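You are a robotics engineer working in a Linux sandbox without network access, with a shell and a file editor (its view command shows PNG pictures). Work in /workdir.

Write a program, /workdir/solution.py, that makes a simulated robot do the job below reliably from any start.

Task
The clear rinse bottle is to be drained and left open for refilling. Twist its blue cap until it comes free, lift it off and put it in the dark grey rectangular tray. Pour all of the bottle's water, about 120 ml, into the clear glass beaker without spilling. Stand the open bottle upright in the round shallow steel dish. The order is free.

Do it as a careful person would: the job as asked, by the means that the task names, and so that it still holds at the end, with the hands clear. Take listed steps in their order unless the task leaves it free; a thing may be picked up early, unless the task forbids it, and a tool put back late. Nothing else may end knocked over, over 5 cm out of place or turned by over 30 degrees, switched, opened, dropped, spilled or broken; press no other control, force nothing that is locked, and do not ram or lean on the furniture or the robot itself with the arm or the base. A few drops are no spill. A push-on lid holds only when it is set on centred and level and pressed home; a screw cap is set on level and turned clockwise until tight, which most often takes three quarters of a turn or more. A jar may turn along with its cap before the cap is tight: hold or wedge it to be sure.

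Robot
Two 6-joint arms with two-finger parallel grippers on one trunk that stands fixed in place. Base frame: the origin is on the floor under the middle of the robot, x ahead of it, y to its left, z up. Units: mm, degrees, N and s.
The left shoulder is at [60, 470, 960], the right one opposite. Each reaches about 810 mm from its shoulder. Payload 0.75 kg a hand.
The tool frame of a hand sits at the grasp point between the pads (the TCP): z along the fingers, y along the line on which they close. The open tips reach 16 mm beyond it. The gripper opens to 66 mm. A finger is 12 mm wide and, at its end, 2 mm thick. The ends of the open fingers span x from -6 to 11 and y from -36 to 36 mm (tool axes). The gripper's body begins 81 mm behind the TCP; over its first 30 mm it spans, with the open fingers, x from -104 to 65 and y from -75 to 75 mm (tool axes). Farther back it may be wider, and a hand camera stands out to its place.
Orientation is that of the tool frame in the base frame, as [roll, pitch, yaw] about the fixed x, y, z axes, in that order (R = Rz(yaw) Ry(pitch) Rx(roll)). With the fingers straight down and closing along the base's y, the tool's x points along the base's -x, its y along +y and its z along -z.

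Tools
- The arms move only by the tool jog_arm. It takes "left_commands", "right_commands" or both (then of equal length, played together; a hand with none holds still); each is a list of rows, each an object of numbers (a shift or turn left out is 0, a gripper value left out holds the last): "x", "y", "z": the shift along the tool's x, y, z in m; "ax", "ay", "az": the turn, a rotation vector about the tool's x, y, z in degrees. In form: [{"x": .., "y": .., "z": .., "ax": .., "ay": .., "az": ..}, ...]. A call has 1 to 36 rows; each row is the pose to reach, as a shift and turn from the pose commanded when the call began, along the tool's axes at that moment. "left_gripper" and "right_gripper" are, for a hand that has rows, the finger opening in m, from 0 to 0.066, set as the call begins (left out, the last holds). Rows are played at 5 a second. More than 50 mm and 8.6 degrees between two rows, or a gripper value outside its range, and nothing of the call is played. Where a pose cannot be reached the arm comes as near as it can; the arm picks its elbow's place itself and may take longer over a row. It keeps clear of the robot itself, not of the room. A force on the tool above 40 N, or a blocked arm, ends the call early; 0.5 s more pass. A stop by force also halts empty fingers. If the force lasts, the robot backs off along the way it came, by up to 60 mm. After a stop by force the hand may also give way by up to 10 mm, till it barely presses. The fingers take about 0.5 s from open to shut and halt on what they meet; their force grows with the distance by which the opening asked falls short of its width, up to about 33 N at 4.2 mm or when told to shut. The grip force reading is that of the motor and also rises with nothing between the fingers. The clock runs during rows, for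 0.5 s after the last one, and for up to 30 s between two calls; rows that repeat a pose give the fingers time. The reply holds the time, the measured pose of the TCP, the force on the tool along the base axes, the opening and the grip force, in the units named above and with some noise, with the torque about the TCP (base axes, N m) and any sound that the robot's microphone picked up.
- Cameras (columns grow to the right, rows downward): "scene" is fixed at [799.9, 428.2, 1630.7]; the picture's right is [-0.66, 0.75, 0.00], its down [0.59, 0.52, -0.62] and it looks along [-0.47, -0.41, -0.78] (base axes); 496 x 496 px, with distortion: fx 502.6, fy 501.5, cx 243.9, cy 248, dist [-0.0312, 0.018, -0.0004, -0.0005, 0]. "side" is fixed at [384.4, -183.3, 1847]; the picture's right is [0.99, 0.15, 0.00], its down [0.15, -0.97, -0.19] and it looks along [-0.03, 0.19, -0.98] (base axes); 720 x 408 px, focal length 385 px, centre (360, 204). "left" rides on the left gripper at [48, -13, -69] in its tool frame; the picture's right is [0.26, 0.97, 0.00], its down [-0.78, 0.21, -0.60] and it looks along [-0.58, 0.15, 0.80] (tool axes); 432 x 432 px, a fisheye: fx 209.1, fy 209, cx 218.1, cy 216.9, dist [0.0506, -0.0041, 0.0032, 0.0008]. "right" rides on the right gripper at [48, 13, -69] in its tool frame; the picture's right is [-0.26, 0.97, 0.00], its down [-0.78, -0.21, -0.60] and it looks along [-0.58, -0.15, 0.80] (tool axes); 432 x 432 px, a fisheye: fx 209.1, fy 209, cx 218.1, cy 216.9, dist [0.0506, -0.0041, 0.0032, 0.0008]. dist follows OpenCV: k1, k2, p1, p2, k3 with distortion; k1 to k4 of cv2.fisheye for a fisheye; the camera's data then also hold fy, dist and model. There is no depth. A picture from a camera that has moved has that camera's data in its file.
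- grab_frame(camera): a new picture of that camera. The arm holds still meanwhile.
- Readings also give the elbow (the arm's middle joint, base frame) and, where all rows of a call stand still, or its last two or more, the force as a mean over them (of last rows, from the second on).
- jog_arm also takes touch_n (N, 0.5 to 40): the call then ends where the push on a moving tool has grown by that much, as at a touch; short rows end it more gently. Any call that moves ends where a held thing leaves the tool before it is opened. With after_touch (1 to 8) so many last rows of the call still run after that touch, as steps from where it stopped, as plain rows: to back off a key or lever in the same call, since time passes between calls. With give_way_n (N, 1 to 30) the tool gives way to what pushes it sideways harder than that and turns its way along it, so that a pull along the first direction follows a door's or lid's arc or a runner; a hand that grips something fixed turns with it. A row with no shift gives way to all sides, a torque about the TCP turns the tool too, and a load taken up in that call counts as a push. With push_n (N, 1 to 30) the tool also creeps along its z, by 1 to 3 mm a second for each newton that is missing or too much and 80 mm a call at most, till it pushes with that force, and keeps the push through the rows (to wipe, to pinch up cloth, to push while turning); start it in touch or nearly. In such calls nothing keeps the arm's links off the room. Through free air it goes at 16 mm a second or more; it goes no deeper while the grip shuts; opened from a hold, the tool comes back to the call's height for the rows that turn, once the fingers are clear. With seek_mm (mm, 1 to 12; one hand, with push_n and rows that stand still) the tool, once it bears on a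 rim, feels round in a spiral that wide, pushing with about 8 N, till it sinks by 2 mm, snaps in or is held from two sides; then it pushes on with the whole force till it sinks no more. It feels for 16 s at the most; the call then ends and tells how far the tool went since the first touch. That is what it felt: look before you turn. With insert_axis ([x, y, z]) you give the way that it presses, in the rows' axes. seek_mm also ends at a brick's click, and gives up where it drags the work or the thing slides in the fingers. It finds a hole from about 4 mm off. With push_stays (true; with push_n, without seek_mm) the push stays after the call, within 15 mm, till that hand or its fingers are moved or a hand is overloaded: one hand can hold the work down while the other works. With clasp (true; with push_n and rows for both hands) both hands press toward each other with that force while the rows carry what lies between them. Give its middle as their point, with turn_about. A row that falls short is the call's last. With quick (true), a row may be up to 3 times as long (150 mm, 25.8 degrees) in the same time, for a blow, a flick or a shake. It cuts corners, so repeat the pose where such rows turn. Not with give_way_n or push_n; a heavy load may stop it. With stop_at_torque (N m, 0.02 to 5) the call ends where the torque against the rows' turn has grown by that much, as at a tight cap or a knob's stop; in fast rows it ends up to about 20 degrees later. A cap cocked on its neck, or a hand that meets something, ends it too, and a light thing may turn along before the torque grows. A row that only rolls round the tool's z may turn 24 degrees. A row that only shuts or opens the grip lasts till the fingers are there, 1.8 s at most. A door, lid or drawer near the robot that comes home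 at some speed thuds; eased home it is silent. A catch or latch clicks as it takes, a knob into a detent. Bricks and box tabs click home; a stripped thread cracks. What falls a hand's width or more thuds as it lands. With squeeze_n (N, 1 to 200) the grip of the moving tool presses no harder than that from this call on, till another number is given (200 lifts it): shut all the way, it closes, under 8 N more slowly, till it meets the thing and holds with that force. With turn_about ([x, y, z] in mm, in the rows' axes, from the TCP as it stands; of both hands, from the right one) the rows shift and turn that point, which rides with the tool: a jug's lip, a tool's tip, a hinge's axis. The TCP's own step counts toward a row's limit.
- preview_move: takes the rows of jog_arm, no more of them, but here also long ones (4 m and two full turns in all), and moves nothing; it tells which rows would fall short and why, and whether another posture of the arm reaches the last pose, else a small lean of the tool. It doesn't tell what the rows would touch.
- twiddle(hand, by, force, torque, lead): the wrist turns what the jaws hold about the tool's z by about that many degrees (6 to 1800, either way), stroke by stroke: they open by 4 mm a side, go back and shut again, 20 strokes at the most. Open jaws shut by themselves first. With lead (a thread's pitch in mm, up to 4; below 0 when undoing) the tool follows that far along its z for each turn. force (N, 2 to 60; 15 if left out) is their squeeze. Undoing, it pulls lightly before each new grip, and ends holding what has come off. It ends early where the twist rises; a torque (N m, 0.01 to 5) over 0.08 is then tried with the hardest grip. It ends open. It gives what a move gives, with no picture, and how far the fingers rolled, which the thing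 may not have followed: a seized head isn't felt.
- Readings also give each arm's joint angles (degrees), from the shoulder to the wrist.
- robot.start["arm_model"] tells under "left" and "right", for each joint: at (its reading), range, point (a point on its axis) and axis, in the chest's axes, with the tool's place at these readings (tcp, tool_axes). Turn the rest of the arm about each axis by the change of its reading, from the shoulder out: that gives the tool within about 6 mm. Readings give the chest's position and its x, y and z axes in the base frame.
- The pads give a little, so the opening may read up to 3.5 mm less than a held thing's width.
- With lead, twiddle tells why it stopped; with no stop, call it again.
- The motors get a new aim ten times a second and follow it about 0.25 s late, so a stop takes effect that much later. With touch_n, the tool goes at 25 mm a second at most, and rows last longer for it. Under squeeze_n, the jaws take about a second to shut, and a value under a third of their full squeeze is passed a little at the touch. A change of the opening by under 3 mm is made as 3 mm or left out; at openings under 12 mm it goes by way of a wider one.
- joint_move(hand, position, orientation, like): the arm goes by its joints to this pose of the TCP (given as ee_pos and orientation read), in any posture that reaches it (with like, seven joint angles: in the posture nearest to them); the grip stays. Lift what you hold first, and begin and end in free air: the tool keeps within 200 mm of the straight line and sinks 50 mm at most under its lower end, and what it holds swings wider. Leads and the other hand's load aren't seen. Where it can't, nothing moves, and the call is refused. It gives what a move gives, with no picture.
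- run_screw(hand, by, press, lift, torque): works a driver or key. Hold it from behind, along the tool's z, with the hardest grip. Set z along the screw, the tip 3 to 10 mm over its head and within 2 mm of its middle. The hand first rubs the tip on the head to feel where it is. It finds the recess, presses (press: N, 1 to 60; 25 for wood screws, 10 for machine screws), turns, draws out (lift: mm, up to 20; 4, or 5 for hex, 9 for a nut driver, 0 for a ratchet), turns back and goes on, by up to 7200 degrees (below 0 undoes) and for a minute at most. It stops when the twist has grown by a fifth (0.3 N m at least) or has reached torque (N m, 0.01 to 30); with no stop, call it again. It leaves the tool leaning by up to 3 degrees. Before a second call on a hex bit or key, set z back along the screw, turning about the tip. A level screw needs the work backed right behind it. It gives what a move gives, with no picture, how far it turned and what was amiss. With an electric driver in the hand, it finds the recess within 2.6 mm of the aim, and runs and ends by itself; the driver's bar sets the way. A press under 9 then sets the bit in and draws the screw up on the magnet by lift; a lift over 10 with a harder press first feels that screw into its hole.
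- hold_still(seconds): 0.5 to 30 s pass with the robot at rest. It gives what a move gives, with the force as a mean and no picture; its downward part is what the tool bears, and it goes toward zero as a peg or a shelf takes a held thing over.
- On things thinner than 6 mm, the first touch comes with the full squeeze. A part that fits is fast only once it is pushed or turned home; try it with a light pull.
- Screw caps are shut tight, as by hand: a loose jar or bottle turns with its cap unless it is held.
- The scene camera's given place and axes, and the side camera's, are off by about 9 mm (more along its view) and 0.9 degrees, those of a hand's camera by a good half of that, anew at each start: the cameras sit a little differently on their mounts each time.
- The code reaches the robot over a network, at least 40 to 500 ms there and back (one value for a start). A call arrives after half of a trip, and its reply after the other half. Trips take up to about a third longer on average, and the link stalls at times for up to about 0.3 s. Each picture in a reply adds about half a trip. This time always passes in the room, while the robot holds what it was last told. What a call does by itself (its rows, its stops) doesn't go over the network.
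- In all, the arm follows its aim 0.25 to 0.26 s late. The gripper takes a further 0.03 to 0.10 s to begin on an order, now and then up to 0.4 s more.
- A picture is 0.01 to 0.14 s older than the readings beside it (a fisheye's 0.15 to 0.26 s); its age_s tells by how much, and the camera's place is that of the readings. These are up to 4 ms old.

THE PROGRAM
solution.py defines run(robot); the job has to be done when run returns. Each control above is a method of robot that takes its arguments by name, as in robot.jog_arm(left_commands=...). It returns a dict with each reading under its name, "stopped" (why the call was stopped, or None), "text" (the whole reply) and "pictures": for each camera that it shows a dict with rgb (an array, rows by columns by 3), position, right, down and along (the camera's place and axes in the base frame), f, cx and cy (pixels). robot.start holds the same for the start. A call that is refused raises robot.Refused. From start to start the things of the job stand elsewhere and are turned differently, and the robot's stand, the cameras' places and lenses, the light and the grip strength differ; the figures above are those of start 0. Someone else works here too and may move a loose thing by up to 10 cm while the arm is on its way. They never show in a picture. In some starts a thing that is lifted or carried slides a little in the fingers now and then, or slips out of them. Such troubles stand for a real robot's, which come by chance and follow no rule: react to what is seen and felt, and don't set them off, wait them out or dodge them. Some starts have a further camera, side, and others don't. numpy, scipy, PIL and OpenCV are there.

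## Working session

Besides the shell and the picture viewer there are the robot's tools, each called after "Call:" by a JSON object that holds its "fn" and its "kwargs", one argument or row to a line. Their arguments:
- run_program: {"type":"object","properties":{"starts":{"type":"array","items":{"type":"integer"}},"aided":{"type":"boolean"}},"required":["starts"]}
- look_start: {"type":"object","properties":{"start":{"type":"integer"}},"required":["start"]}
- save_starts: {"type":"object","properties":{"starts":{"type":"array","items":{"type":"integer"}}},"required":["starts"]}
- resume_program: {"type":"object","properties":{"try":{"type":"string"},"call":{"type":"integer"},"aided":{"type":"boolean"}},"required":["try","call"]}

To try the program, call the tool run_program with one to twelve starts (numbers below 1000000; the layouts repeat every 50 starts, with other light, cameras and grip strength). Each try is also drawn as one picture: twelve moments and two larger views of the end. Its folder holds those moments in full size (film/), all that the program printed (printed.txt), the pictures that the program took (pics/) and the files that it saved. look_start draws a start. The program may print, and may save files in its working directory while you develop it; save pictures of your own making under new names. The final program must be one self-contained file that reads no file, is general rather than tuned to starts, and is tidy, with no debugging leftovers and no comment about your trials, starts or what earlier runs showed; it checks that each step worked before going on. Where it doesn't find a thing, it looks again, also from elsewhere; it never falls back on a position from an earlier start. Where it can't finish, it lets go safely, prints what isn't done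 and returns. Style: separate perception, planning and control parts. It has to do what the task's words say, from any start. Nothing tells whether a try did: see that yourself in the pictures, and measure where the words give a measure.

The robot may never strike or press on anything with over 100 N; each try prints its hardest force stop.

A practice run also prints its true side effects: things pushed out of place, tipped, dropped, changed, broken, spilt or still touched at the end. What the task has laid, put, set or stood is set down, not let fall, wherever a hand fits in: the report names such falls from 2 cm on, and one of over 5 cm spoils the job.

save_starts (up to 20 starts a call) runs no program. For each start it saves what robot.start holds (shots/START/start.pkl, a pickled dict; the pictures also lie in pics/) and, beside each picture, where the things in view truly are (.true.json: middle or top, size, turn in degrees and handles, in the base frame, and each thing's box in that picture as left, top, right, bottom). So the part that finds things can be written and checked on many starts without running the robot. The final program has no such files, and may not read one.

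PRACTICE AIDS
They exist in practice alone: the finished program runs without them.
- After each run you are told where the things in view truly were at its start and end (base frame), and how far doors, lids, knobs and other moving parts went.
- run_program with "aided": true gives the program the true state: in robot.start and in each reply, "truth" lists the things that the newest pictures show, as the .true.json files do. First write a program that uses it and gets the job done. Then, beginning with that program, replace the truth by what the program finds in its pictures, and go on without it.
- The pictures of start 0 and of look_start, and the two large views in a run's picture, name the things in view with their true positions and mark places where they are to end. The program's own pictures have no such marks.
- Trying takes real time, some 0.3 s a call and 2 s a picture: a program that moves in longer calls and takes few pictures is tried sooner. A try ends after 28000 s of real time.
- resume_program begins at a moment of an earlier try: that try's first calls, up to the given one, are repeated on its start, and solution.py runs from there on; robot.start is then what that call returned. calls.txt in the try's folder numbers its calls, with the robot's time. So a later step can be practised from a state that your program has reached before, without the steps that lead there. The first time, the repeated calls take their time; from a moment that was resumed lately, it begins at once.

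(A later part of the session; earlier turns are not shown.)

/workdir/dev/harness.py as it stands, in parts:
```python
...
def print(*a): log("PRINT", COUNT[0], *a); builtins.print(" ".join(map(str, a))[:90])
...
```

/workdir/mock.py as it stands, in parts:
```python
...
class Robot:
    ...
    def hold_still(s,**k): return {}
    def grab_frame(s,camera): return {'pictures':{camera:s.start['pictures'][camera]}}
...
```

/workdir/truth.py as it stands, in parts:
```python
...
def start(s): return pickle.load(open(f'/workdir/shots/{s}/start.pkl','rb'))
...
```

View /workdir/view/a.png

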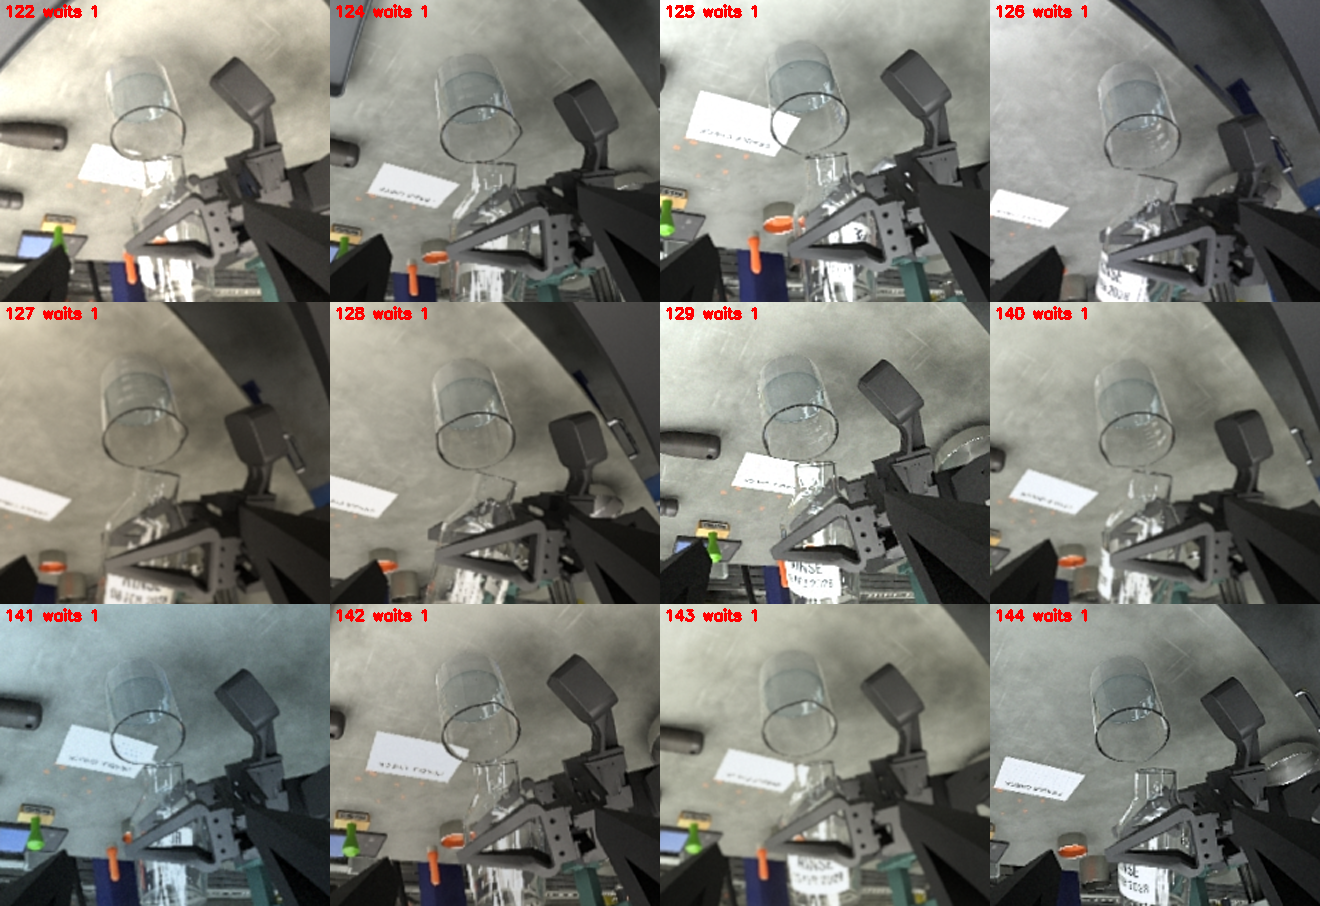

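View /workdir/runs/037_start141/film.png

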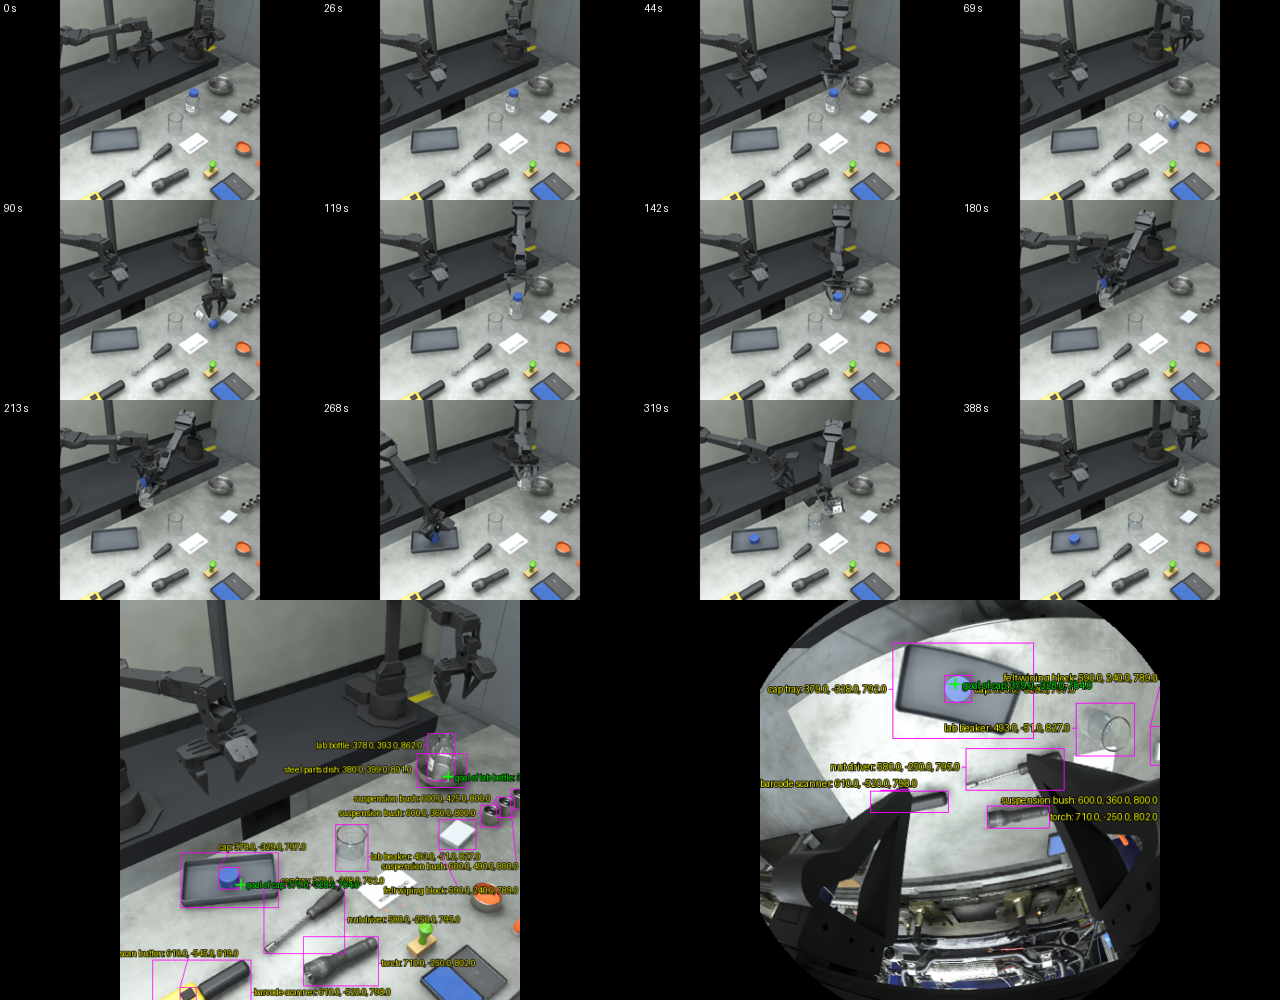

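```bash
cd /workdir; cat src/60_job.py
```

```text
# --------------------------------------------------------------------------- control: the job

class Job:
    """Does the next open step, checks it, and after any trouble takes stock and tries again."""
    FULL_KG, EMPTY_KG = 0.2, 0.08
    LIGHT_SQUEEZE = 15  # newtons
    FIRM_STROKES = 6  # the cap is not tried with a pull before so many strokes
    TRIES = 7

    def __init__(self, robot):
        self.link = Link(robot)
        self.left, self.right = Arm(self.link, "left"), Arm(self.link, "right")
        self.scout = Scout(self.left, self.right)
        self.map = self.scout.map
        self.surveyed = self.poured = self.stood = False
        self.cap = "on the bottle"  # then "in the hand", "loose" or "in the tray"
        self.hold = None            # how the left hand holds the bottle, if it does
        self.way_back = []          # postures that take the tipped bottle away from the beaker
        self.beaker_home = None     # where the beaker belongs, while it stands elsewhere
        self.dish_in_doubt = False
        self.strokes = self.regrasps = 0

    @property
    def bottle(self):
        """The look of the standing bottle's top."""
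        return CAP if self.cap == "on the bottle" else MOUTH

    def next_step(self):
        if not self.surveyed:
            return self.survey
        if self.cap == "in the hand":
            return self.stow_cap
        if not self.stood:
            if self.dish_in_doubt:
                return self.find_dish
            if self.hold is None:
                return self.take_bottle
            if self.badly_held():
                return self.regrasp
            if self.cap == "on the bottle":
                return self.unscrew
            return self.stand_bottle if self.poured else self.pour
        if self.beaker_home is not None:
            return self.return_beaker
        return self.fetch_cap if self.cap == "loose" else None

    def run(self):
        tries = {}
        while step := self.next_step():
            tries[step] = tries.get(step, 0) + 1
            if tries[step] > self.TRIES:
                return self.give_up()
            try:
                step()
            except SETBACKS as trouble:
                print(f"{step.__name__}: {trouble}")
                self.attempt(self.recover)
        print("Done: the cap is in the tray, the water in the beaker and the open bottle in the dish.")

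    def attempt(self, action):
        for _ in range(3):
            try:
                return action()
            except SETBACKS as trouble:
                print(f"{action.__name__}: {trouble}")

    def recover(self):
        """Take stock of what the hands hold, and bring both out into free air."""
        left, right = self.left, self.right
        self.link.call("hold_still", seconds=1)
        if self.cap == "in the hand" and right.width < 20:
            over_bottle = self.hold and not self.poured and gap(right.pose[0], left.pose[0]) < 90
            self.cap, right.held_cap = "on the bottle" if over_bottle else "loose", None
        if self.hold:
            self.hold.feel(left.width)
            if left.width < 25 or self.hold.by_neck and self.hold.lowest(left.pose) < TABLE_Z + 15:
                self.hold, self.way_back = None, []
        self.tip_back()
        if self.cap != "in the hand":
            right.grip(30 if right.width < 20 else Arm.OPEN)
            right.load = 0.0
        right.rise(max(1040, right.pose[0][2] + 60) if right.pose[0][2] < 1080 else 0)
        right.park()
        if self.cap != "in the hand":
            right.grip(Arm.OPEN)
        if self.hold:
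            self.carry_aside()
        else:
            left.grip(Arm.OPEN)
            left.load = 0.0
            left.rise(1040)
            left.park()

    def give_up(self):
        """Set down what the hands hold, and tell what is not done."""
        if self.cap == "in the hand":
            self.attempt(self.put_cap_aside)
        if self.hold:
            self.attempt(self.put_bottle_aside)
        steps = {"put the cap in the tray": self.cap == "in the tray", "pour the water into the beaker": self.poured,
                 "stand the open bottle in the dish": self.stood, "put the beaker back": self.beaker_home is None}
        print("Not done:", "; ".join(step for step, done in steps.items() if not done))

    def survey(self):
        self.scout.survey()
        self.surveyed = True

    def obstacles(self, *shapes):
        return [(self.map[shape], shape.radius + 3) for shape in shapes if shape in self.map]

    # ---- the bottle

    def take_bottle(self):
        """Come down round the bottle with level fingers, looking at it all the way, and lift it."""
        left, top = self.left, self.bottle
        if self.scout.find_any(left, (CAP, LYING_BOTTLE) if top is CAP else (top,), 220, (BEAKER,), veer=20) is not top:
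            return self.shift_bottle(LYING_BOTTLE)
        place, obstacles = self.map[top], self.obstacles(BEAKER, DISH)
        heading = best_heading(left, place, obstacles)
        if top is CAP and room_for_grasp(left, place, heading, obstacles) < 2:
            return self.shift_bottle(CAP)
        left.swing(*side_pose(place, heading, 90, top.z + 135))
        for back, up in ((90, 80), (45, 50), (-10, 40)):
            left.settle(*side_pose(self.map[top], heading, back, top.z + up))
            view = left.look()
            there = self.map.observe(view, top) or top is not CAP or self.map.confirms(view, top)
            if not there or gap(self.map[top], place) > 25:
                raise Trouble("the bottle is not where it was")
        foot = at_height(self.map[top], TABLE_Z)
        p, R = grasp_pose(foot, heading)
        left.settle(at_height(p, top.z + 5), R, step=12)
        if top is CAP and not cap_shows(left.look(), self.map[top]):
            raise Trouble("the bottle is not where it was")
        left.glide(p, R, step=6)
        if not 55 < left.grip(0) < 65.5:
            raise Trouble("the bottle is not between the fingers")
        p, R = left.pose
        self.hold = Hold((p, R), foot - R[:, 1] * ((foot - p) @ R[:, 1]) + UP * BOTTLE_HEIGHT, left.width)
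        left.load = self.EMPTY_KG if self.poured else self.FULL_KG
        self.map.forget(top)
        left.glide(p + UP * (CARRY_Z - foot[2]), step=12)
        self.check_hold()

    def shift_bottle(self, shape):
        """Carry the closed bottle by its cap, just clear of the bench, to where the left hand has room to take it.

        It is held so lightly that it swivels between the pads, so a fallen bottle comes to hang upright.
        """
        first = at_height(self.map[shape], CAP.z)
        target = roomy_spot(self.left, first, self.obstacles(BEAKER, DISH, TRAY))
        arm = self.left if first[1] + target[1] > 0 else self.right
        R = overhead_axes(arm, target, first)
        self.left.park()
        self.pinch_cap(arm, shape, DEEP_CAP_GRIP, squeeze=self.LIGHT_SQUEEZE)
        self.map.forget(shape)
        arm.load = self.FULL_KG
        arm.glide(at_height(arm.pose[0], CAP.z + 20), step=8, learn=False)
        arm.glide(target + UP * 20 - R @ DEEP_CAP_GRIP, R, step=8, spin=4)
        arm.lower(target - R @ DEEP_CAP_GRIP, R)
        arm.grip(Arm.OPEN)
        arm.load = 0.0
        self.map.expect(CAP, target)
        arm.rise(1000)
        arm.park()

    def check_hold(self):
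        self.hold.feel(self.left.width)
        if self.hold.by_neck:
            raise Trouble("the bottle has slipped")

    def refit_hold(self, sighting, below_mouth):
        """Take in the right camera's sighting of a point on the held bottle's axis."""
        left = self.left
        expected, axis = self.hold.placed(left.pose, below_mouth)
        place = self.map.tie(sighting, left.eye, left.reading, expected, self.hold.blur())
        self.hold.refit(left.pose, place + below_mouth * axis)

    def carry_aside(self):
        """Hold the bottle upright, out of the other hand's way."""
        left = self.left
        left.rise(left.pose[0][2] + CARRY_Z - self.hold.lowest(left.pose))
        left.draw_in()
        for place in (at_height(left.pose[0], WAIT_PLACE[2]), WAIT_PLACE):
            left.follow([left.posture(*self.hold.carried(left, place))])

    def set_bottle_down(self, foot, heading):
        left = self.left
        left.glide(*self.hold.upright(at_height(foot, CARRY_Z), heading))
        left.lower(*self.hold.upright(foot, heading), start=40)
        left.grip(Arm.OPEN)
        self.hold, left.load = None, 0.0
        self.map.expect(self.bottle, at_height(foot, self.bottle.z))
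        left.glide(left.pose[0] + UP * 80, step=8)
        left.rise(1040)

    def put_bottle_aside(self):
        """Stand the bottle on a free part of the bench."""
        obstacles = self.obstacles(BEAKER, DISH, TRAY, LOOSE_CAP)
        spot = free_spot(obstacles, 150)
        self.set_bottle_down(spot, best_heading(self.left, spot, obstacles))

    def badly_held(self):
        """Whether the bottle hangs by its neck, or has slid so far that the hands would meet at the cap."""
        return self.hold.by_neck or self.cap == "on the bottle" and self.hold.room_round_cap() < -2 - 3 * self.regrasps

    def regrasp(self):
        self.put_bottle_aside()
        self.regrasps += 1

    def find_dish(self):
        """Look for the dish anew, with the hand camera clear, and see whether the bottle stands in it."""
        if self.hold:
            self.put_bottle_aside()
        dish = self.scout.find(self.left, DISH, 270)
        seen = self.scout.gaze(self.left, at_height(dish, DISH.z + 40), 270, (MOUTH_IN_DISH,), veer=20)
        self.stood = bool(seen) and gap(self.map[MOUTH_IN_DISH], dish) < 35
        self.dish_in_doubt = False

    def stand_bottle(self):
        left = self.left
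        dish = self.map[DISH]
        heading = best_heading(left, dish, self.obstacles(BEAKER))
        left.glide(*self.hold.upright(at_height(dish, CARRY_Z), heading))
        self.check_hold()
        self.dish_in_doubt = True
        self.set_bottle_down(at_height(dish + 4 * level(heading), TABLE_Z + DISH_FLOOR), heading)
        seen = self.scout.gaze(left, at_height(dish, DISH.z + 40), 270, (MOUTH_IN_DISH, DISH))
        if MOUTH_IN_DISH not in seen or gap(self.map[MOUTH_IN_DISH], self.map[DISH]) > 35:
            raise Trouble("the bottle is not seen standing in the dish")
        self.stood = True

    # ---- the cap

    def unscrew(self):
        """Hold the bottle out to the right hand, which twists the cap stroke by stroke till it lifts freely."""
        left, right = self.left, self.right
        left.settle(*self.hold.carried(left, TWIST_PLACE), step=20, within=4)
        self.check_hold()

        def below_mouth():
            return CAP_BELOW_MOUTH - min(5.0, 0.8 * self.strokes)

        def over_cap(height):
            return twisting_pose(left, *self.hold.placed(left.pose, below_mouth()), height)

        p, R = over_cap(80)
        right.swing(p - 30 * level(right.heading_to(p)), R)
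        for _ in range(2):
            view, (place, axis) = right.look(), self.hold.placed(left.pose, below_mouth())
            seen = find_held_cap(view, place, axis)
            if seen.quality < 0.7:
                if self.strokes > self.FIRM_STROKES and not cap_shows(view, place):
                    self.cap = "loose"
                raise Trouble("the cap is not seen on the held bottle")
            self.refit_hold(seen, below_mouth())
            right.settle(*over_cap(45))
        if self.badly_held():
            raise Trouble("the bottle has slid too deep into the hand")
        right.grip(58)
        right.settle(*over_cap(9), step=8)
        for _ in range(16):
            p, R = over_cap(9)
            right.glide(p, R @ turn(UP, 35), spin=7.5)
            if not 42 < right.grip(0) < 52:
                raise Trouble("the cap is not well between the fingers")
            right.follow([right.joints - HAND_ROLL * 70 * right.model.sign[6]], 25, 7.5, learn=False)
            self.strokes += 1
            if self.strokes > self.FIRM_STROKES and self.cap_lifts():
                self.cap, right.held_cap = "in the hand", np.array([2.0, 0.0, 11.0])
                right.glide(right.pose[0] + UP * 35, step=10)
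                return right.glide(right.pose[0] - 80 * level(right.heading_to(right.pose[0]) + 20))
            right.grip(58)
        raise Trouble("the cap does not come free")

    def cap_lifts(self):
        """Pull the cap up a little: it is free if it follows and the bottle does not."""
        left, right = self.left, self.right
        before = right.pose[0], left.pose[0]
        right.glide(before[0] + UP * 12, step=3, learn=False)
        parted = (right.pose[0] - before[0] - left.pose[0] + before[1])[2]
        if parted > 5.5 and right.width > 35:
            return True
        right.glide(before[0], step=3, learn=False)
        return False

    def pinch_cap(self, arm, shape, grip, squeeze=200):
        """Come down on a cap, looking at it all the way, and shut the fingers on it."""
        R = overhead_axes(arm, self.map[shape], along=self.map.headings[shape] if isinstance(shape, LyingCap) else None)
        for move, up in ((arm.swing, 150), (arm.settle, 90), (arm.settle, 60)):
            move(self.map[shape] - R[:, 2] * up, R)
            if not self.map.follow(arm.look(), shape):
                raise Trouble("the cap is not where it was")
        arm.grip(58)
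        arm.glide(self.map[shape] - R @ grip, R, step=6)
        if not 20 < arm.grip(0, squeeze) < 52:
            raise Trouble("the cap is not between the fingers")

    def lower_cap(self, spot, R):
        self.right.lower(spot + UP * CAP.height / 2 - R @ self.right.held_cap, R)

    def release_cap(self):
        """Let go of the cap where it rests, and see that it stays behind."""
        right = self.right
        p, R = right.pose
        rest = p + R @ right.held_cap
        self.cap, right.held_cap = "loose", None
        for twist in (25, -25, 25):
            right.grip(Arm.OPEN)
            right.glide(p + UP * 16, step=5, learn=False)
            cap = track_cap(right.look(), rest)
            if cap.place[2] - rest[2] < 8:
                break
            right.glide(p - UP * 3, R, step=5, learn=False)
            right.glide(p - UP * 3, R @ turn(UP, twist), learn=False)
        self.map.expect(LOOSE_CAP, rest)
        right.rise(960)

    def stow_cap(self):
        right = self.right
        if TRAY not in self.map:
            self.scout.find(right, TRAY, 300)
        if self.hold and gap(self.left.pose[0], self.map[TRAY]) < 190:
            self.carry_aside()
        for z in (980, 885, 885):
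            tray = self.map[TRAY]
            R = overhead_axes(right, at_height(tray, 890))
            right.glide(at_height(tray, z), R)
            if not self.map.observe(right.look(), TRAY):
                self.map.forget(TRAY)
                raise Trouble("the tray is not where it was")
            if z < 900 and gap(tray, self.map[TRAY]) < 15:
                break
        if right.width < 20:
            raise Trouble("the cap has slipped out of the hand")
        self.lower_cap(at_height(self.map[TRAY], TABLE_Z + TRAY_FLOOR), R)
        self.release_cap()
        seen = self.scout.gaze(right, self.map[TRAY], 260, (TRAY, LOOSE_CAP))
        if LOOSE_CAP not in seen or not lies_in_tray(self.map[LOOSE_CAP], self.map[TRAY], self.map.axes(TRAY)):
            raise Trouble("the cap is not seen in the tray")
        self.cap = "in the tray"
        right.park()

    def fetch_cap(self):
        """Pick up a cap that has been dropped. One that fell into the tray is lifted and set down properly, too."""
        right = self.right
        self.left.park()
        self.pinch_cap(right, self.scout.find_any(right, (LOOSE_CAP, LYING_CAP), 220), CAP_GRIP)
        self.cap, right.held_cap = "in the hand", CAP_GRIP
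        self.map.forget(LOOSE_CAP, LYING_CAP)
        right.rise(960)

    def put_cap_aside(self):
        """Lay the cap on a free part of the bench."""
        spot = free_spot(self.obstacles(BEAKER, DISH, TRAY, MOUTH), -220)
        R = tool_axes(self.right.heading_to(spot), 80)
        self.right.glide(at_height(spot, 980), R)
        self.lower_cap(spot, R)
        self.release_cap()

    # ---- the water

    def move_beaker(self, target):
        """Pinch the beaker's wall and carry it to a place, just clear of the bench."""
        right = self.right
        beaker = self.map[BEAKER]
        R = overhead_axes(right, beaker, target)
        pinch = -R @ [PAD_MIDDLE, BEAKER.radius * np.sign(R[1, 1]), 0] - UP * 5
        right.glide(beaker + pinch + UP * 85, R)
        self.map.observe(right.look(), BEAKER)
        if gap(self.map[BEAKER], beaker) > 15:
            raise Trouble("the beaker is not where it was")
        beaker = self.map[BEAKER]
        right.settle(beaker + pinch + UP * 35, R)
        if not self.map.confirms(right.look(), BEAKER):
            raise Trouble("the beaker is not where it was")
        right.grip(32)
        right.glide(beaker + pinch, R, step=6)
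        if not 0.8 < right.grip(0) < 12:
            raise Trouble("the beaker's wall is not between the fingers")
        self.beaker_home = beaker if self.beaker_home is None else self.beaker_home
        right.load = self.FULL_KG
        right.glide(beaker + pinch + UP * 14, R, step=4)
        right.glide(target + pinch + UP * 14, R, step=8)
        right.lower(target + pinch, R)
        right.grip(32)
        right.load = 0.0
        right.rise(BEAKER.z + 85)
        right.grip(Arm.OPEN)
        right.draw_in()
        self.map.expect(BEAKER, target)
        if gap(self.scout.find(right, BEAKER, 220), target) > 20:
            raise Trouble("the beaker did not come along")

    def return_beaker(self):
        if BEAKER not in self.map or gap(self.map[BEAKER], self.beaker_home) > BEAKER_LEEWAY:
            self.left.park()
            self.scout.find(self.right, BEAKER, 220)
            self.move_beaker(self.beaker_home)
        self.beaker_home = None
        self.right.park()

    def aim_pour(self):
        """Plan the pour from one picture of the beaker's rim and the bottle's mouth."""
        self.check_hold()
        before, view = self.map[BEAKER], self.right.look()
        rim = self.map.observe(view, BEAKER).get(BEAKER)
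        if rim is None:
            self.map.forget(BEAKER)
        if rim is None or gap(before, self.map[BEAKER]) > 15:
            raise Trouble("the beaker is not where it was")
        mouth = find_mouth(view, *self.hold.placed(self.left.pose))
        if mouth.quality > 0.7:
            self.refit_hold(mouth, 0.0)
        ray = unit(rim.place - view.origin)
        return pouring_postures(self.left, self.hold, rim.place + 0.5 * ray * ((self.map[BEAKER] - rim.place) @ ray))

    def pour(self):
        """Tip the bottle slowly about its lip, low over the beaker, till no more water comes."""
        left, right = self.left, self.right
        if BEAKER not in self.map:
            self.scout.find(right, BEAKER, 220)
        beaker = self.map[BEAKER]
        if gap(beaker, left.model.shoulder) > POUR_REACH + 6 * (self.beaker_home is not None):
            self.carry_aside()
            if gap(self.scout.find(right, BEAKER, 220), beaker) < 15:
                self.move_beaker(pouring_place(left, self.map[BEAKER]))
            return right.park()
        high, _ = pouring_postures(left, self.hold, beaker)
        self.way_back = [high]
        left.follow([high], 20, 4)
        if not self.scout.turn_to(right, beaker, 270, steepest=55):
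            raise Trouble("the right camera cannot be brought to watch the beaker")
        for first, last in ((0, 3), (2, 4)):
            _, postures = self.aim_pour()
            self.way_back = [high] + postures[:last]
            left.follow(postures[first:last], 10, 3)
        _, postures = self.aim_pour()
        self.way_back = [high] + postures
        left.follow(postures[3:5], 6, 2)
        left.follow(postures[5:9], 6, 1.0)
        left.follow(postures[9:], 6, 1.2)
        for _ in range(4):
            self.link.call("hold_still", seconds=3)
            mouth, axis = self.hold.placed(left.pose)
            if not stream_shows(right.look(), mouth - LIP_RADIUS * unit(UP - axis * axis[2]), unit(np.cross(UP, axis))):
                break
        self.check_hold()
        if angle_between(axis, UP) < ROLLS[-1] - 10:
            raise Trouble("the bottle was not tipped far enough")
        self.poured, left.load = True, self.EMPTY_KG
        self.tip_back()
        right.park()
        self.carry_aside()

    def tip_back(self):
        """Roll the bottle back from over the beaker and lift it clear."""
        left = self.left
        if len(self.way_back) > 1:
            high, *postures = self.way_back
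            reached = int(np.argmin([np.abs(q - left.joints).sum() for q in postures]))
            left.follow(postures[reached::-1][:max(1, reached - 3)], 20, 5)
            left.follow([left.joints + SHOULDER * (high[1] - left.joints[1]) - ELBOW * 0.8], 15, learn=False)
            left.follow([np.r_[left.joints[:4], high[4:]]], 20, 5)
        self.way_back = []


def run(robot):
    Job(robot).run()
```

```bash
cd /workdir; cat src/50_arm.py; cat mk.sh; cat dev/harness.py; cat lg.sh sm.sh
```

```text
# --------------------------------------------------------------------------- control: the arms

class Link:
    """The robot and its newest readings."""

    def __init__(self, robot):
        self.robot = robot
        self.readings = dict(robot.start)

    def call(self, name, **arguments):
        try:
            reply = getattr(self.robot, name)(**arguments)
        except self.robot.Refused as refusal:
            raise Refusal(f"{name} was refused: {refusal}") from refusal
        self.readings.update(reply)
        return reply


class Arm:
    """Moves one arm by true poses, allowing for its joint offsets and for the friction in its soft joints."""
    # Reading less aim (degrees) after a joint has turned up (first row) or down: at no load, and per N m.
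    LAG = np.array([[-0.2, -0.4, 0, -0.15, -0.2, -0.2, -0.25], [0.2, 0.85, 0, 0.35, 0.2, 0.3, 0.25]])
    LAG_PER_OWN = np.array([[0, 0.075, 0, 0.0, 0, 0.1, 0], [0, 0.21, 0, 0.12, 0, 0.3, 0]])
    LAG_PER_HELD = np.array([[0, 0.45, 0, 0.5, 1.5, 1.0, 3.0], [0, 0.7, 0, 0.65, 1.5, 1.2, 3.0]])
    LEARNING = np.array([0.4, 0.6, 0, 0.4, 0.1, 0.3, 0.1])
    OPEN = 66.0

    def __init__(self, link, name):
        self.link, self.name = link, name
        start = link.robot.start
        self.model = ArmModel(start["arm_model"][name], np.array(start["chest position"], float))
        self.eye = Eye(self.model)
        self.waiting_pose = np.array([400.0, 300 if name == "left" else -330, 1100]), tool_axes(0, 90)
        self.learnt = np.zeros((2, 7))
        self.load = 0.0
        self.held_cap = None  # its middle, in the tool's axes
        self.free_bend = 60.0  # with its elbow bent more than this, the arm can fold in one go
        self.aim = self.reading
        self.mount_score = 0.0

    @property
    def reading(self):
        return np.array(self.link.readings[self.name + "_joint angles"], float)

    @property
    def width(self):
        return self.link.readings[self.name + "_width"]

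    @property
    def joints(self):
        return self.reading + self.eye.errors[:7]

    @property
    def pose(self):
        return self.model.forward(self.joints)

    @property
    def bend(self):
        return self.joints[3] - self.model.crank

    def lag(self, q):
        own, held = self.model.torques(q)
        return self.LAG + self.LAG_PER_OWN * own + self.LAG_PER_HELD * held * self.load + self.learnt

    def heading_to(self, point):
        return bearing(point - self.model.shoulder)

    def solve(self, p, R, near=None, least_bend=8.0):
        """True joint angles for a pose, or None. Without `near`, a level hand gets its wrist bent up, any other down."""
        low, high = self.model.range.T + self.eye.errors[:7]
        found = [q for q in self.model.inverse(p, R)
                 if np.all((q > low + 3) & (q < high - 3) | (low == high)) and q[3] - self.model.crank > least_bend]
        if near is None:
            return min(found, default=None, key=lambda q: q[5] if R[2, 2] > -0.4 else abs(q[4]))
        return min(found, default=None, key=lambda q: np.abs(q - near).sum())

    def posture(self, p, R, near=None):
        q = self.solve(p, R, near)
        if q is None:
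            raise Trouble(f"the {self.name} arm cannot reach {np.round(p)}")
        return q

    def row(self, start, aim):
        """Shift (m) and turn (degrees) from one joint aim to another, in the first one's tool axes."""
        (p0, R0), (p, R) = self.model.forward(start), self.model.forward(aim)
        return np.r_[(p - p0) @ R0 / 1000, to_rotvec(R0.T @ R)]

    def aim_at(self, q):
        """Go to a true posture by the joints; returns why the robot stopped, if it did."""
        aim = q - self.eye.errors[:7] - self.lag(q).mean(0)
        place, axes = self.model.forward(aim)
        stopped = self.link.call("joint_move", hand=self.name, position=place.tolist(), like=aim.tolist(),
                                 orientation=Rotation.from_matrix(axes).as_euler("xyz", degrees=True).tolist())["stopped"]
        self.aim = self.reading if stopped else aim
        return stopped

    def halt(self, why):
        """After a stop the robot's aim is unknown: set it anew where the arm stands, and report."""
        self.aim = self.reading
        self.aim_at(self.joints)
        raise (ForceStop if "force" in why else Trouble)(f"the {self.name} arm was {why.split(';')[0]}")

    def send(self, aims, **grip):
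        """Play these joint aims, a row each."""
        steps = []
        for start, aim in zip([self.aim] + aims, aims):
            row = self.row(start, aim)
            count = int(max(np.linalg.norm(row[:3]) / 0.046, np.linalg.norm(row[3:]) / 8.2)) + 1
            steps += list(np.linspace(start, aim, count + 1)[1:])
        for part in np.array_split(steps, (len(steps) + 35) // 36):
            rows = [dict(zip(("x", "y", "z", "ax", "ay", "az"), self.row(self.aim, aim).tolist())) for aim in part]
            stopped = self.link.call("jog_arm", **{self.name + "_commands": rows}, **grip)["stopped"]
            if stopped:
                self.halt(stopped)
            self.aim = part[-1]

    def thread(self, postures, step, spin):
        """Even, eased steps along a chain of postures: at most `step` mm and `spin` degrees each."""
        chain = np.array([self.joints] + list(postures))
        places = np.array([self.model.forward(q)[0] for q in chain])
        turns = np.abs(np.diff(chain, axis=0))
        costs = np.max([np.linalg.norm(np.diff(places, axis=0), axis=1) / step,
                        turns.sum(1) / (1.6 * spin), turns.max(1) / spin], axis=0)
        along = np.r_[0, np.cumsum(costs + 1e-6)]
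        t = np.linspace(0, 1, int(1.3 * along[-1]) + 3)[1:]
        t = along[-1] * (t - 0.3 * np.sin(2 * np.pi * t) / (2 * np.pi))
        return np.array([np.interp(t, along, column) for column in chain.T]).T

    def trace(self, postures, step, spin, learn=False):
        """Run through true postures, each joint aimed ahead by its lag.

        The aims end in the middle of the friction's play, where the joints do not creep.
        """
        path, last = self.thread(postures, step, spin) - self.eye.errors[:7], self.reading
        away = np.abs(path - last) > 0.12
        moves, backward = away.any(0), (path[away.argmax(0), range(7)] < last).astype(int)
        aims = []
        for q in path:
            for j in np.flatnonzero(np.abs(q - last) > 0.12):
                backward[j], last[j] = q[j] < last[j], q[j]
            lag = self.lag(q)
            aims.append(q - np.where(moves, lag[backward, range(7)], lag.mean(0)))
        self.send(aims + aims[-1:] * 2 + [q - lag.mean(0)])
        if learn:
            self.learnt[backward, range(7)] += moves * self.LEARNING * np.clip(self.reading - q, -1.0, 1.0)
            self.learnt = np.clip(self.learnt, -1.2, 1.2)

    def fold(self, goal, stair, step=25.0, spin=6.0):
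        """Go to a posture with shoulder and elbow taking turns, the hand's pitch kept meanwhile.

        When both fold the arm at once, their friction reads as a force on the tool that can reach the limit.
        """
        start = self.joints
        count = int(np.abs(goal - start)[[1, 3]].min() / stair) + 1
        for q in np.linspace(start, goal, count + 1)[1:]:
            raised = self.joints + SHOULDER * (q[1] - self.joints[1])
            p, R = self.model.forward(raised)
            kept = self.solve(p + (self.pose[1] - R)[:, 2] * self.model.hand, self.pose[1], self.joints)
            self.trace([raised if kept is None or np.abs(kept - raised).max() > 25 else kept], step, spin)
            self.trace([q], step, spin)

    def follow(self, postures, step=25.0, spin=6.0, learn=True):
        """Run through true postures; a move that friction has stopped is finished by folding."""
        try:
            self.trace(postures, step, spin, learn)
        except ForceStop:
            change = postures[-1] - self.joints
            if change[1] > -0.5 or abs(change[6] + change[4]) > 45:
                raise
            self.free_bend = min(85.0, max(self.free_bend, self.bend + 15))
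            self.fold(postures[-1], 8.0 if step > 15 else 1.5, step, spin)

    def glide(self, p, R=None, step=25.0, spin=6.0, learn=True):
        """Go straight to a pose."""
        p0, R0 = self.pose
        change = np.zeros(3) if R is None else to_rotvec(R @ R0.T)
        count = int(max(np.linalg.norm(p - p0) / 20, np.linalg.norm(change) / 8)) + 1
        postures = [self.joints]
        for share in np.arange(1, count + 1) / count:
            postures.append(self.posture(p0 + (p - p0) * share, from_rotvec(change * share) @ R0, postures[-1]))
        if np.abs(np.diff(postures, axis=0)).max() > 100:
            raise Trouble(f"the {self.name} wrist would have to flip on its way")
        self.follow(postures[1:], step, spin, learn)

    def settle(self, p, R, step=25.0, spin=6.0, within=1.8):
        """Glide to a pose and take up what is left over."""
        for _ in range(3):
            self.glide(p, R, step, spin)
            if np.linalg.norm(self.pose[0] - p) < within:
                break

    def swing(self, p, R):
        """Go by the joints, in free air and with nothing that could spill."""
        q = self.posture(p, R)
        try:
            stopped = self.aim_at(q)
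        except Refusal:
            stopped = self.aim_at(self.posture(*self.waiting_pose)) or self.aim_at(q)
        if stopped:
            self.aim_at(self.joints)
            self.free_bend = min(85.0, max(self.free_bend, self.bend + 15))
            self.draw_in()
            if stopped := self.aim_at(q):
                self.halt(stopped)

    def rise(self, z):
        """Go up to a height: straight where the arm can, else by its shoulder."""
        p, R = self.pose
        if p[2] < z - 5 and self.solve(at_height(p, z), R, self.joints) is not None:
            self.glide(at_height(p, z), step=12, learn=False)
        elif p[2] < z - 5:
            lift = np.degrees((z - p[2]) / gap(p, self.model.shoulder))
            self.follow([self.joints - SHOULDER * lift - ELBOW * 0.8], 12, learn=False)

    def lower(self, p, R, start=10.0):
        """Let a held thing down to where it should rest at tool place p, and on till the arm feels it stand."""
        self.settle(p + UP * start, R, step=10, within=2.5)
        for height in np.r_[np.arange(start - 7, 8, -7), np.arange(2.0, -23, -4)]:
            self.glide(p + UP * height, R, learn=False)
            reached = self.pose[0][2] - p[2]
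            if reached - height > 5.0 and reached > 19:
                raise Trouble("something is in the way of the held thing")
            if reached - height > 3.0 and height < 0:
                return
        raise Trouble("nothing was felt under the held thing")

    def draw_in(self):
        """Bring a stretched arm nearer, rising a little."""
        if self.bend < self.free_bend - 2:
            more = self.free_bend + 3 - self.bend
            way = ELBOW - 0.62 * SHOULDER - 0.38 * WRIST * np.cos(np.radians(self.joints[4]))
            self.fold(self.joints + more * way, 9.0)

    def park(self):
        """Go to the waiting place over the arm's own side of the bench."""
        self.draw_in()
        self.swing(*self.waiting_pose)

    def grip(self, width, squeeze=200):
        self.send([self.aim] * (3 if squeeze == 200 else 8), **{self.name + "_gripper": width / 1000}, squeeze_n=squeeze)
        return self.width

    def look(self):
        """A picture from the hand camera, placed by the calibrated arm."""
        view = View(self.link.call("grab_frame", camera=self.name)["pictures"][self.name])
        if self.mount_score < 0.6 and self.width > self.OPEN - 2:
            readings = self.link.readings
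            axes = Rotation.from_euler("xyz", readings[self.name + "_orientation"], degrees=True).as_matrix()
            *mount, score = fit_mount(view, np.array(readings[self.name + "_ee_pos"]), axes, self.width)
            if score > self.mount_score:
                self.eye.mount, self.mount_score = mount, score
        view.eye, view.reading = self.eye, self.reading
        view.origin, view.axes = self.eye.pose(view.reading)
        view.hide_fingers(*self.pose, self.width)
        if self.held_cap is not None:
            self.measure_cap(view)
        return view

    def measure_cap(self, view):
        """See how the held cap sits between the fingers, and leave it out of the view."""
        p, R = self.pose
        cap = track_cap(view, p + R @ self.held_cap, -R[:, 2])
        if cap.quality > 0.6:
            self.held_cap = (cap.place - p) @ R
        for z in (-CAP.height / 2, 0, CAP.height / 2):
            view.hide(p + R @ self.held_cap + arc(CAP.radius + 1, z, step=30) @ cap.axes.T)
#!/bin/bash
# mk.sh dev/xN.py  -> experiment;  mk.sh -> dev build;  mk.sh final -> clean build
if [ "$1" = final ]; then cat src/*.py > solution.py
elif [ -n "$1" ]; then cat src/[0-5]*.py "$1" dev/harness.py > solution.py
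else cat src/*.py dev/harness.py > solution.py; fi
python3 -m py_compile solution.py && wc -l solution.py


# ---- DEV HARNESS
import pickle, builtins, traceback
np.set_printoptions(precision=1, suppress=True, linewidth=220)
LOG = open("log.txt", "w")
def log(*a): builtins.print(*a, file=LOG, flush=True)
def print(*a): log("PRINT", COUNT[0], *a); builtins.print(" ".join(map(str, a))[:90])
TRUTH, SHOTS, MOVES, CALLS, COUNT, JOB, LAST = {}, [], [], [], [0], [], {}
TN = {'lying bottle': 'cap', 'lying cap': 'cap', 'held cap': 'cap', 'capped bottle': 'cap', 'bottle in the dish': 'lab bottle', 'loose cap': 'cap', 'open bottle': 'lab bottle', 'beaker': 'lab beaker', 'dish': 'steel parts dish', 'tray': 'cap tray'}
def _note(r):
    for t in r.get("truth", []) or []:
        if "centre" in t and (t["name"] in TN.values()): TRUTH[t["name"]] = t
def _watch():
    if not JOB: return
    job = JOB[0]
    for n, t in TRUTH.items():
        c, where = np.array(t["centre"], float), "table"
        for arm, name, lo, hi in ((job.left, "lab bottle", 30, 64.5), (job.right, "cap", 35, 52), (job.left, "cap", 30, 64.5)):
            p, R = arm.pose
            if n == name and lo < arm.width < hi and np.linalg.norm(c - p) < 75 and where == "table": c, where = (c - p) @ R, arm.name
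        if n == "cap" and where == "left": LAST.pop(n, None); continue
        if n in LAST and LAST[n][0] == where and np.linalg.norm(c - LAST[n][1]) < (2.5 if where == "table" else 4.5): continue
        if n in LAST and (LAST[n][0] == where or n != "cap"): log("  TRUTH", COUNT[0], n, LAST[n][0], LAST[n][1], "->", where, c, "tilt", t["tilt"], "w", job.left.width, job.right.width)
        LAST[n] = (where, c)
_call = Link.call
def _logged(self, name, **kw):
    try: r = _call(self, name, **kw)
    except Exception as e:
        log("REFUSED", name, e); raise
    COUNT[0] += 1; _note(r); s = ""
    for h in ("left", "right"):
        if (kw.get("hand") == h or h + "_commands" in kw) and h + "_ee_pos" in r:
            s += f" {h[0]} n{len(kw.get(h + '_commands', []))} p{r[h+'_ee_pos']} q{r[h+'_joint angles']} F{r[h+'_contact_force']} w{r[h+'_width']} g{r[h+'_finger_force']}".replace(", ", " ")
    extra = [l for l in r["text"].split("\n") if not l.startswith(("left_", "right_", "chest", "time_s", "left joints", "right joints", "taken", "stops so far"))]
    read = {k: v for k, v in self.readings.items() if k.startswith(("left_", "right_"))}
    if name == "grab_frame":
        SHOTS.append(dict(cam=kw["camera"], pic=r["pictures"][kw["camera"]], n=COUNT[0], read=read, truth=dict(TRUTH), step=STEP[0])); extra = []
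    CALLS.append(dict(n=COUNT[0], name=name, read=read, truth=dict(TRUTH), step=STEP[0]))
    log("#", COUNT[0], name, kw.get("camera", ""), r.get("time_s", ""), s, ("NOTE " + str(extra)) if extra else "")
    _watch()
    return r
Link.call = _logged
_send = Arm.send
def _sent(self, aims, **kw):
    before, aim0 = self.reading, self.aim
    r = _send(self, aims, **kw); MOVES.append(dict(load=self.load, arm=self.name, before=before, aim0=aim0, aims=np.array(aims), after=self.reading, stop=r, w=self.width)); return r
Arm.send = _sent
_follow = Arm.trace
def _followed(self, postures, *a, **kw):
    r = _follow(self, postures, *a, **kw); p, R = self.model.forward(postures[-1]); log("     miss", self.pose[0] - p, to_rotvec(self.pose[1] @ R.T), "at", self.pose[0]); return r
Arm.trace = _followed
_fold = Arm.fold
def _folded(self, goal, stair, *a): log("  FOLD", COUNT[0], self.name, round(self.bend), stair, goal - self.joints); return _fold(self, goal, stair, *a)
Arm.fold = _folded
_look = Arm.look
def _looked(self):
    v = _look(self); SHOTS[-1].update(origin=v.origin, axes=v.axes, errors=self.eye.errors.copy(), mount=self.eye.mount); return v
Arm.look = _looked
_add = Map.add
def _added(self, s):
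    sur = self.surprise(s); n = len(self.places); _add(self, s); t = TRUTH.get(TN[s.shape.name])
    log("  seen", COUNT[0], s.shape.name, s.place, f"q{s.quality:.2f} shown{s.shown:.2f} sur {sur[0]:.1f} {sur[1]:.1f}", "NEW" if len(self.places) > n else "", "->", self[s.shape], "err", "" if t is None else self[s.shape][:2] - t["centre"][:2])
Map.add = _added
STEP = [""]
if "Job" in globals():
    def _wrap(name):
        f = getattr(Job, name)
        def g(self, *a, **kw):
            JOB[:] = [self]; STEP[0] = name; log("STEP", name, COUNT[0], self.link.readings["time_s"]); return f(self, *a, **kw)
        g.__name__ = name; setattr(Job, name, g)
    for _n in ("survey", "take_bottle", "unscrew", "stow_cap", "pour", "stand_bottle", "recover", "move_beaker", "return_beaker", "fetch_cap", "give_up", "find_dish", "regrasp", "shift_bottle"):
        if hasattr(Job, _n): _wrap(_n)
_run = run
def run(robot):
    _note(robot.start)
    try: _run(robot)
    except Exception: log('CRASH', traceback.format_exc().replace('\n', ' | ')[-500:]); builtins.print(traceback.format_exc()[-160:])
    finally:
        if all(n in TRUTH for n in TN.values()):
            c = {n: np.array(TRUTH[n]["centre"], float) for n in TRUTH}
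            log("END", COUNT[0], "cap-tray", c["cap"] - c["cap tray"], "bottle-dish", c["lab bottle"] - c["steel parts dish"], "tilt", TRUTH["lab bottle"]["tilt"])
        pickle.dump(dict(start={k: v for k, v in robot.start.items() if k != "pictures"}, shots=SHOTS, moves=MOVES, calls=CALLS), open("shots.pkl", "wb"))
def _lip():
    job = JOB[0]; h = job.hold
    if h is None or "lab bottle" not in TRUTH: return
    m, a = h.placed(job.left.pose); tm = np.array(TRUTH["lab bottle"]["centre"]) + 68 * a
    if angle_between(a, UP) < 45: return
    lip = tm - 18 * unit(UP - a * a[2]) - at_height(TRUTH["lab beaker"]["centre"], 875); d = unit(at_height(a, 0))
    log("  LIP", COUNT[0], "tilt", round(angle_between(a, UP)), TRUTH["lab bottle"]["tilt"], "fwd/side/up", np.array([lip @ d, lip @ np.cross(UP, d), lip[2]]), "mouth err", m - tm)
_look2 = Arm.look
def _looked2(self):
    v = _look2(self)
    if STEP[0] == "pour": _lip()
    return v
Arm.look = _looked2
_confirms = Map.confirms
def _confirmed(self, view, shape):
    seen = Sighting(shape, view, self[shape], self.axes(shape), (12, 8, 5, 3)); r = _confirms(self, view, shape)
    SHOTS[-1].update(expected=self[shape], expected_axes=self.axes(shape))
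    log("  confirm", COUNT[0], shape.name, seen.place - self[shape], "q%.2f shown%.2f" % (seen.quality, seen.shown), r); return r
Map.confirms = _confirmed
#!/bin/bash
# lg.sh RUN [width]
grep -v "^# \|  miss " runs/$1*/log.txt | sed 's/  */ /g' | cut -c1-${2:-200}; grep NOTE runs/$1*/log.txt | grep -v "NOTE \['stops so far[^,]*'\]" | sed 's/ p\[.*NOTE/ /' | cut -c1-250 | head -${3:-12}
#!/bin/bash
# sm.sh RUNPREFIX : short summary of each try
for d in runs/$1_start*; do echo "== ${d#runs/}"; grep "${2:-PRINT\|CRASH\|END\|LIP.* tilt \(6[5-9]\|9[0-9]\|13\)\|TRUTH.*table.*table\|confirm}" $d/log.txt | grep -v "Done:\|w [0-9.]* [23]\.[0-9]$" | sed 's/  */ /g' | cut -c1-${3:-130} | head -${4:-16}; done
```

```bash
cd /workdir; ls runs/037_start141/pics | head -80; ls runs/037_start141/film; cat src/00_head.py; grep -n "CARRY_Z\|TABLE_Z =\|WAIT_PLACE =\|TWIST_PLACE =" src/*.py | head -20
```

```text
000_left.json
000_left.png
000_right.json
000_right.png
000_scene.json
000_scene.png
000_side.json
000_side.png
006_left.json
006_left.png
008_left.json
008_left.png
009_right.json
009_right.png
012_left.json
012_left.png
015_right.json
015_right.png
018_right.json
018_right.png
020_right.json
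020_right.png
024_left.json
024_left.png
030_left.json
030_left.png
034_left.json
034_left.png
038_left.json
038_left.png
040_left.json
040_left.png
057_left.json
057_left.png
060_left.json
060_left.png
062_left.json
062_left.png
064_left.json
064_left.png
068_left.json
068_left.png
070_left.json
070_left.png
073_left.json
073_left.png
092_left.json
092_left.png
095_left.json
095_left.png
098_left.json
098_left.png
101_left.json
101_left.png
103_left.json
103_left.png
111_right.json
111_right.png
114_right.json
114_right.png
159_right.json
159_right.png
161_right.json
161_right.png
168_right.json
168_right.png
171_right.json
171_right.png
177_right.json
177_right.png
180_right.json
180_right.png
182_right.json
182_right.png
189_right.json
189_right.png
214_left.json
214_left.png
00_0s.png
01_26s.png
02_44s.png
03_69s.png
04_90s.png
05_119s.png
06_142s.png
07_180s.png
08_213s.png
09_268s.png
10_319s.png
11_388s.png
"""Open the rinse bottle, put its cap in the tray, drain it into the beaker, stand it in the dish."""
import cv2
import numpy as np
from scipy.optimize import least_squares
from scipy.spatial.transform import Rotation

UP = np.array([0.0, 0.0, 1.0])
TABLE_Z = 780.0
SHOULDER, ELBOW, WRIST, HAND_ROLL = np.eye(7)[[1, 3, 5, 6]]


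class Trouble(Exception):
    """A step could not be done."""


class ForceStop(Trouble):
    """The robot ended a move at its force limit."""


class Refusal(Trouble):
    """The robot would not begin a move."""


SETBACKS = (Trouble, ValueError)  # a fit that breaks down raises the latter
src/00_head.py:8:TABLE_Z = 780.0
src/40_plan.py:11:CARRY_Z = BEAKER.z + 25
src/40_plan.py:12:TWIST_PLACE = np.array([364.0, -149.0, CARRY_Z])
src/40_plan.py:13:WAIT_PLACE = np.array([457.0, 157.0, CARRY_Z + 20])
src/40_plan.py:169:    return q - SHOULDER * ((CARRY_Z - points[:, 2]) / per_degree).max(), postures
src/60_job.py:143:        left.glide(p + UP * (CARRY_Z - foot[2]), step=12)
src/60_job.py:183:        left.rise(left.pose[0][2] + CARRY_Z - self.hold.lowest(left.pose))
src/60_job.py:190:        left.glide(*self.hold.upright(at_height(foot, CARRY_Z), heading))
src/60_job.py:225:        left.glide(*self.hold.upright(at_height(dish, CARRY_Z), heading))
```

```bash
cd /workdir; ./mk.sh
```

```text
1836 solution.py
```

Call:
{"fn": "run_program", "kwargs": {
  "starts": [141],
  "aided": true
}}

```text
start 141: the program ran to its end; ended at 291 s after 124 calls; force stops 0; side effects: none; picture: runs/038_start141/film.png
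truly, at the start (base frame, mm): lab bottle middle [434.0, 116.0, 848.0], turned 16.0 degrees; cap middle [434.0, 116.0, 909.0], turned 16.0 degrees; cap tray top [379.0, -328.0, 784.0], turned 61.0 degrees; lab beaker middle [493.0, -51.0, 827.0], turned -130.0 degrees; nut dish top [380.0, 399.0, 794.0], turned -170.0 degrees; steel parts dish middle [380.0, 399.0, 801.0], turned -170.0 degrees; felt wiping block middle [590.0, 240.0, 789.0], turned -80.0 degrees; cap tray middle [379.0, -328.0, 792.0], turned 61.0 degrees; suspension bush middle [600.0, 360.0, 800.0], turned -90.0 degrees; suspension bush middle [600.0, 425.0, 800.0], turned -90.0 degrees; left bench drawer middle [429.0, 350.0, 673.0], slid to 0.0 (shut 0.0, open 340.0); index card middle [610.0, -30.0, 781.0], turned -87.0 degrees
truly, at the end (base frame, mm): lab bottle middle [381.0, 392.0, 862.0], turned 14.0 degrees; cap middle [380.0, -327.0, 797.0], turned -4.0 degrees; cap tray top [379.0, -328.0, 784.0], turned 61.0 degrees; lab beaker middle [493.0, -51.0, 827.0], turned -130.0 degrees; nut dish top [380.0, 399.0, 794.0], turned -170.0 degrees; steel parts dish middle [380.0, 399.0, 801.0], turned -170.0 degrees; cap tray middle [379.0, -328.0, 792.0], turned 61.0 degrees; suspension bush middle [600.0, 425.0, 800.0], turned -90.0 degrees; suspension bush middle [600.0, 360.0, 800.0], turned -90.0 degrees; suspension bush middle [600.0, 490.0, 800.0], turned -90.0 degrees; nut driver middle [580.0, -250.0, 795.0], turned -82.0 degrees; felt wiping block middle [590.0, 240.0, 789.0], turned -80.0 degrees; left bench drawer middle [429.0, 350.0, 673.0], slid to 0.0 (shut 0.0, open 340.0); scan button middle [610.0, -545.0, 819.0], slid to -0.0 (shut 0.0, open 3.0); barcode scanner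 middle [610.0, -520.0, 798.0], turned -90.0 degrees; torch middle [710.0, -250.0, 802.0], turned -96.0 degrees
truly, parts that move: left bench drawer slides from 0 (shut) to 340 (open) mm: 0 at the start, 0 to 0 on the way, 0 at the end; scan button slides from 0 (shut) to 3 (open) mm: -0 at the start, -0 to -0 on the way, -0 at the end; right bench drawer slides from 0 (shut) to 340 (open) mm: 0 at the start, 0 to 0 on the way, 0 at the end; parts scale tare button slides from 0 (shut) to 2 (open) mm: -0 at the start, -0 to -0 on the way, -0 at the end
Done: the cap is in the tray, the water in the beaker and the open bottle in the dish.
```

```bash
cd /workdir; cat > solution.py <<'EOF'
def show(tag, r):
    t = {x["name"]: (x.get("centre"), x.get("tilt")) for x in r.get("truth", []) if x["name"] in ("lab bottle", "cap")}
    print(tag, r.get("time_s"), r.get("left_ee_pos"), r.get("left_width"), t)
def run(robot):
    show("start", robot.start)
    print(robot.start.get("text", "")[:300])
    show("scene", robot.grab_frame(camera="scene"))
    show("hold", robot.hold_still(seconds=1))
    show("scene", robot.grab_frame(camera="scene"))
EOF
```

```text
(no output)
```

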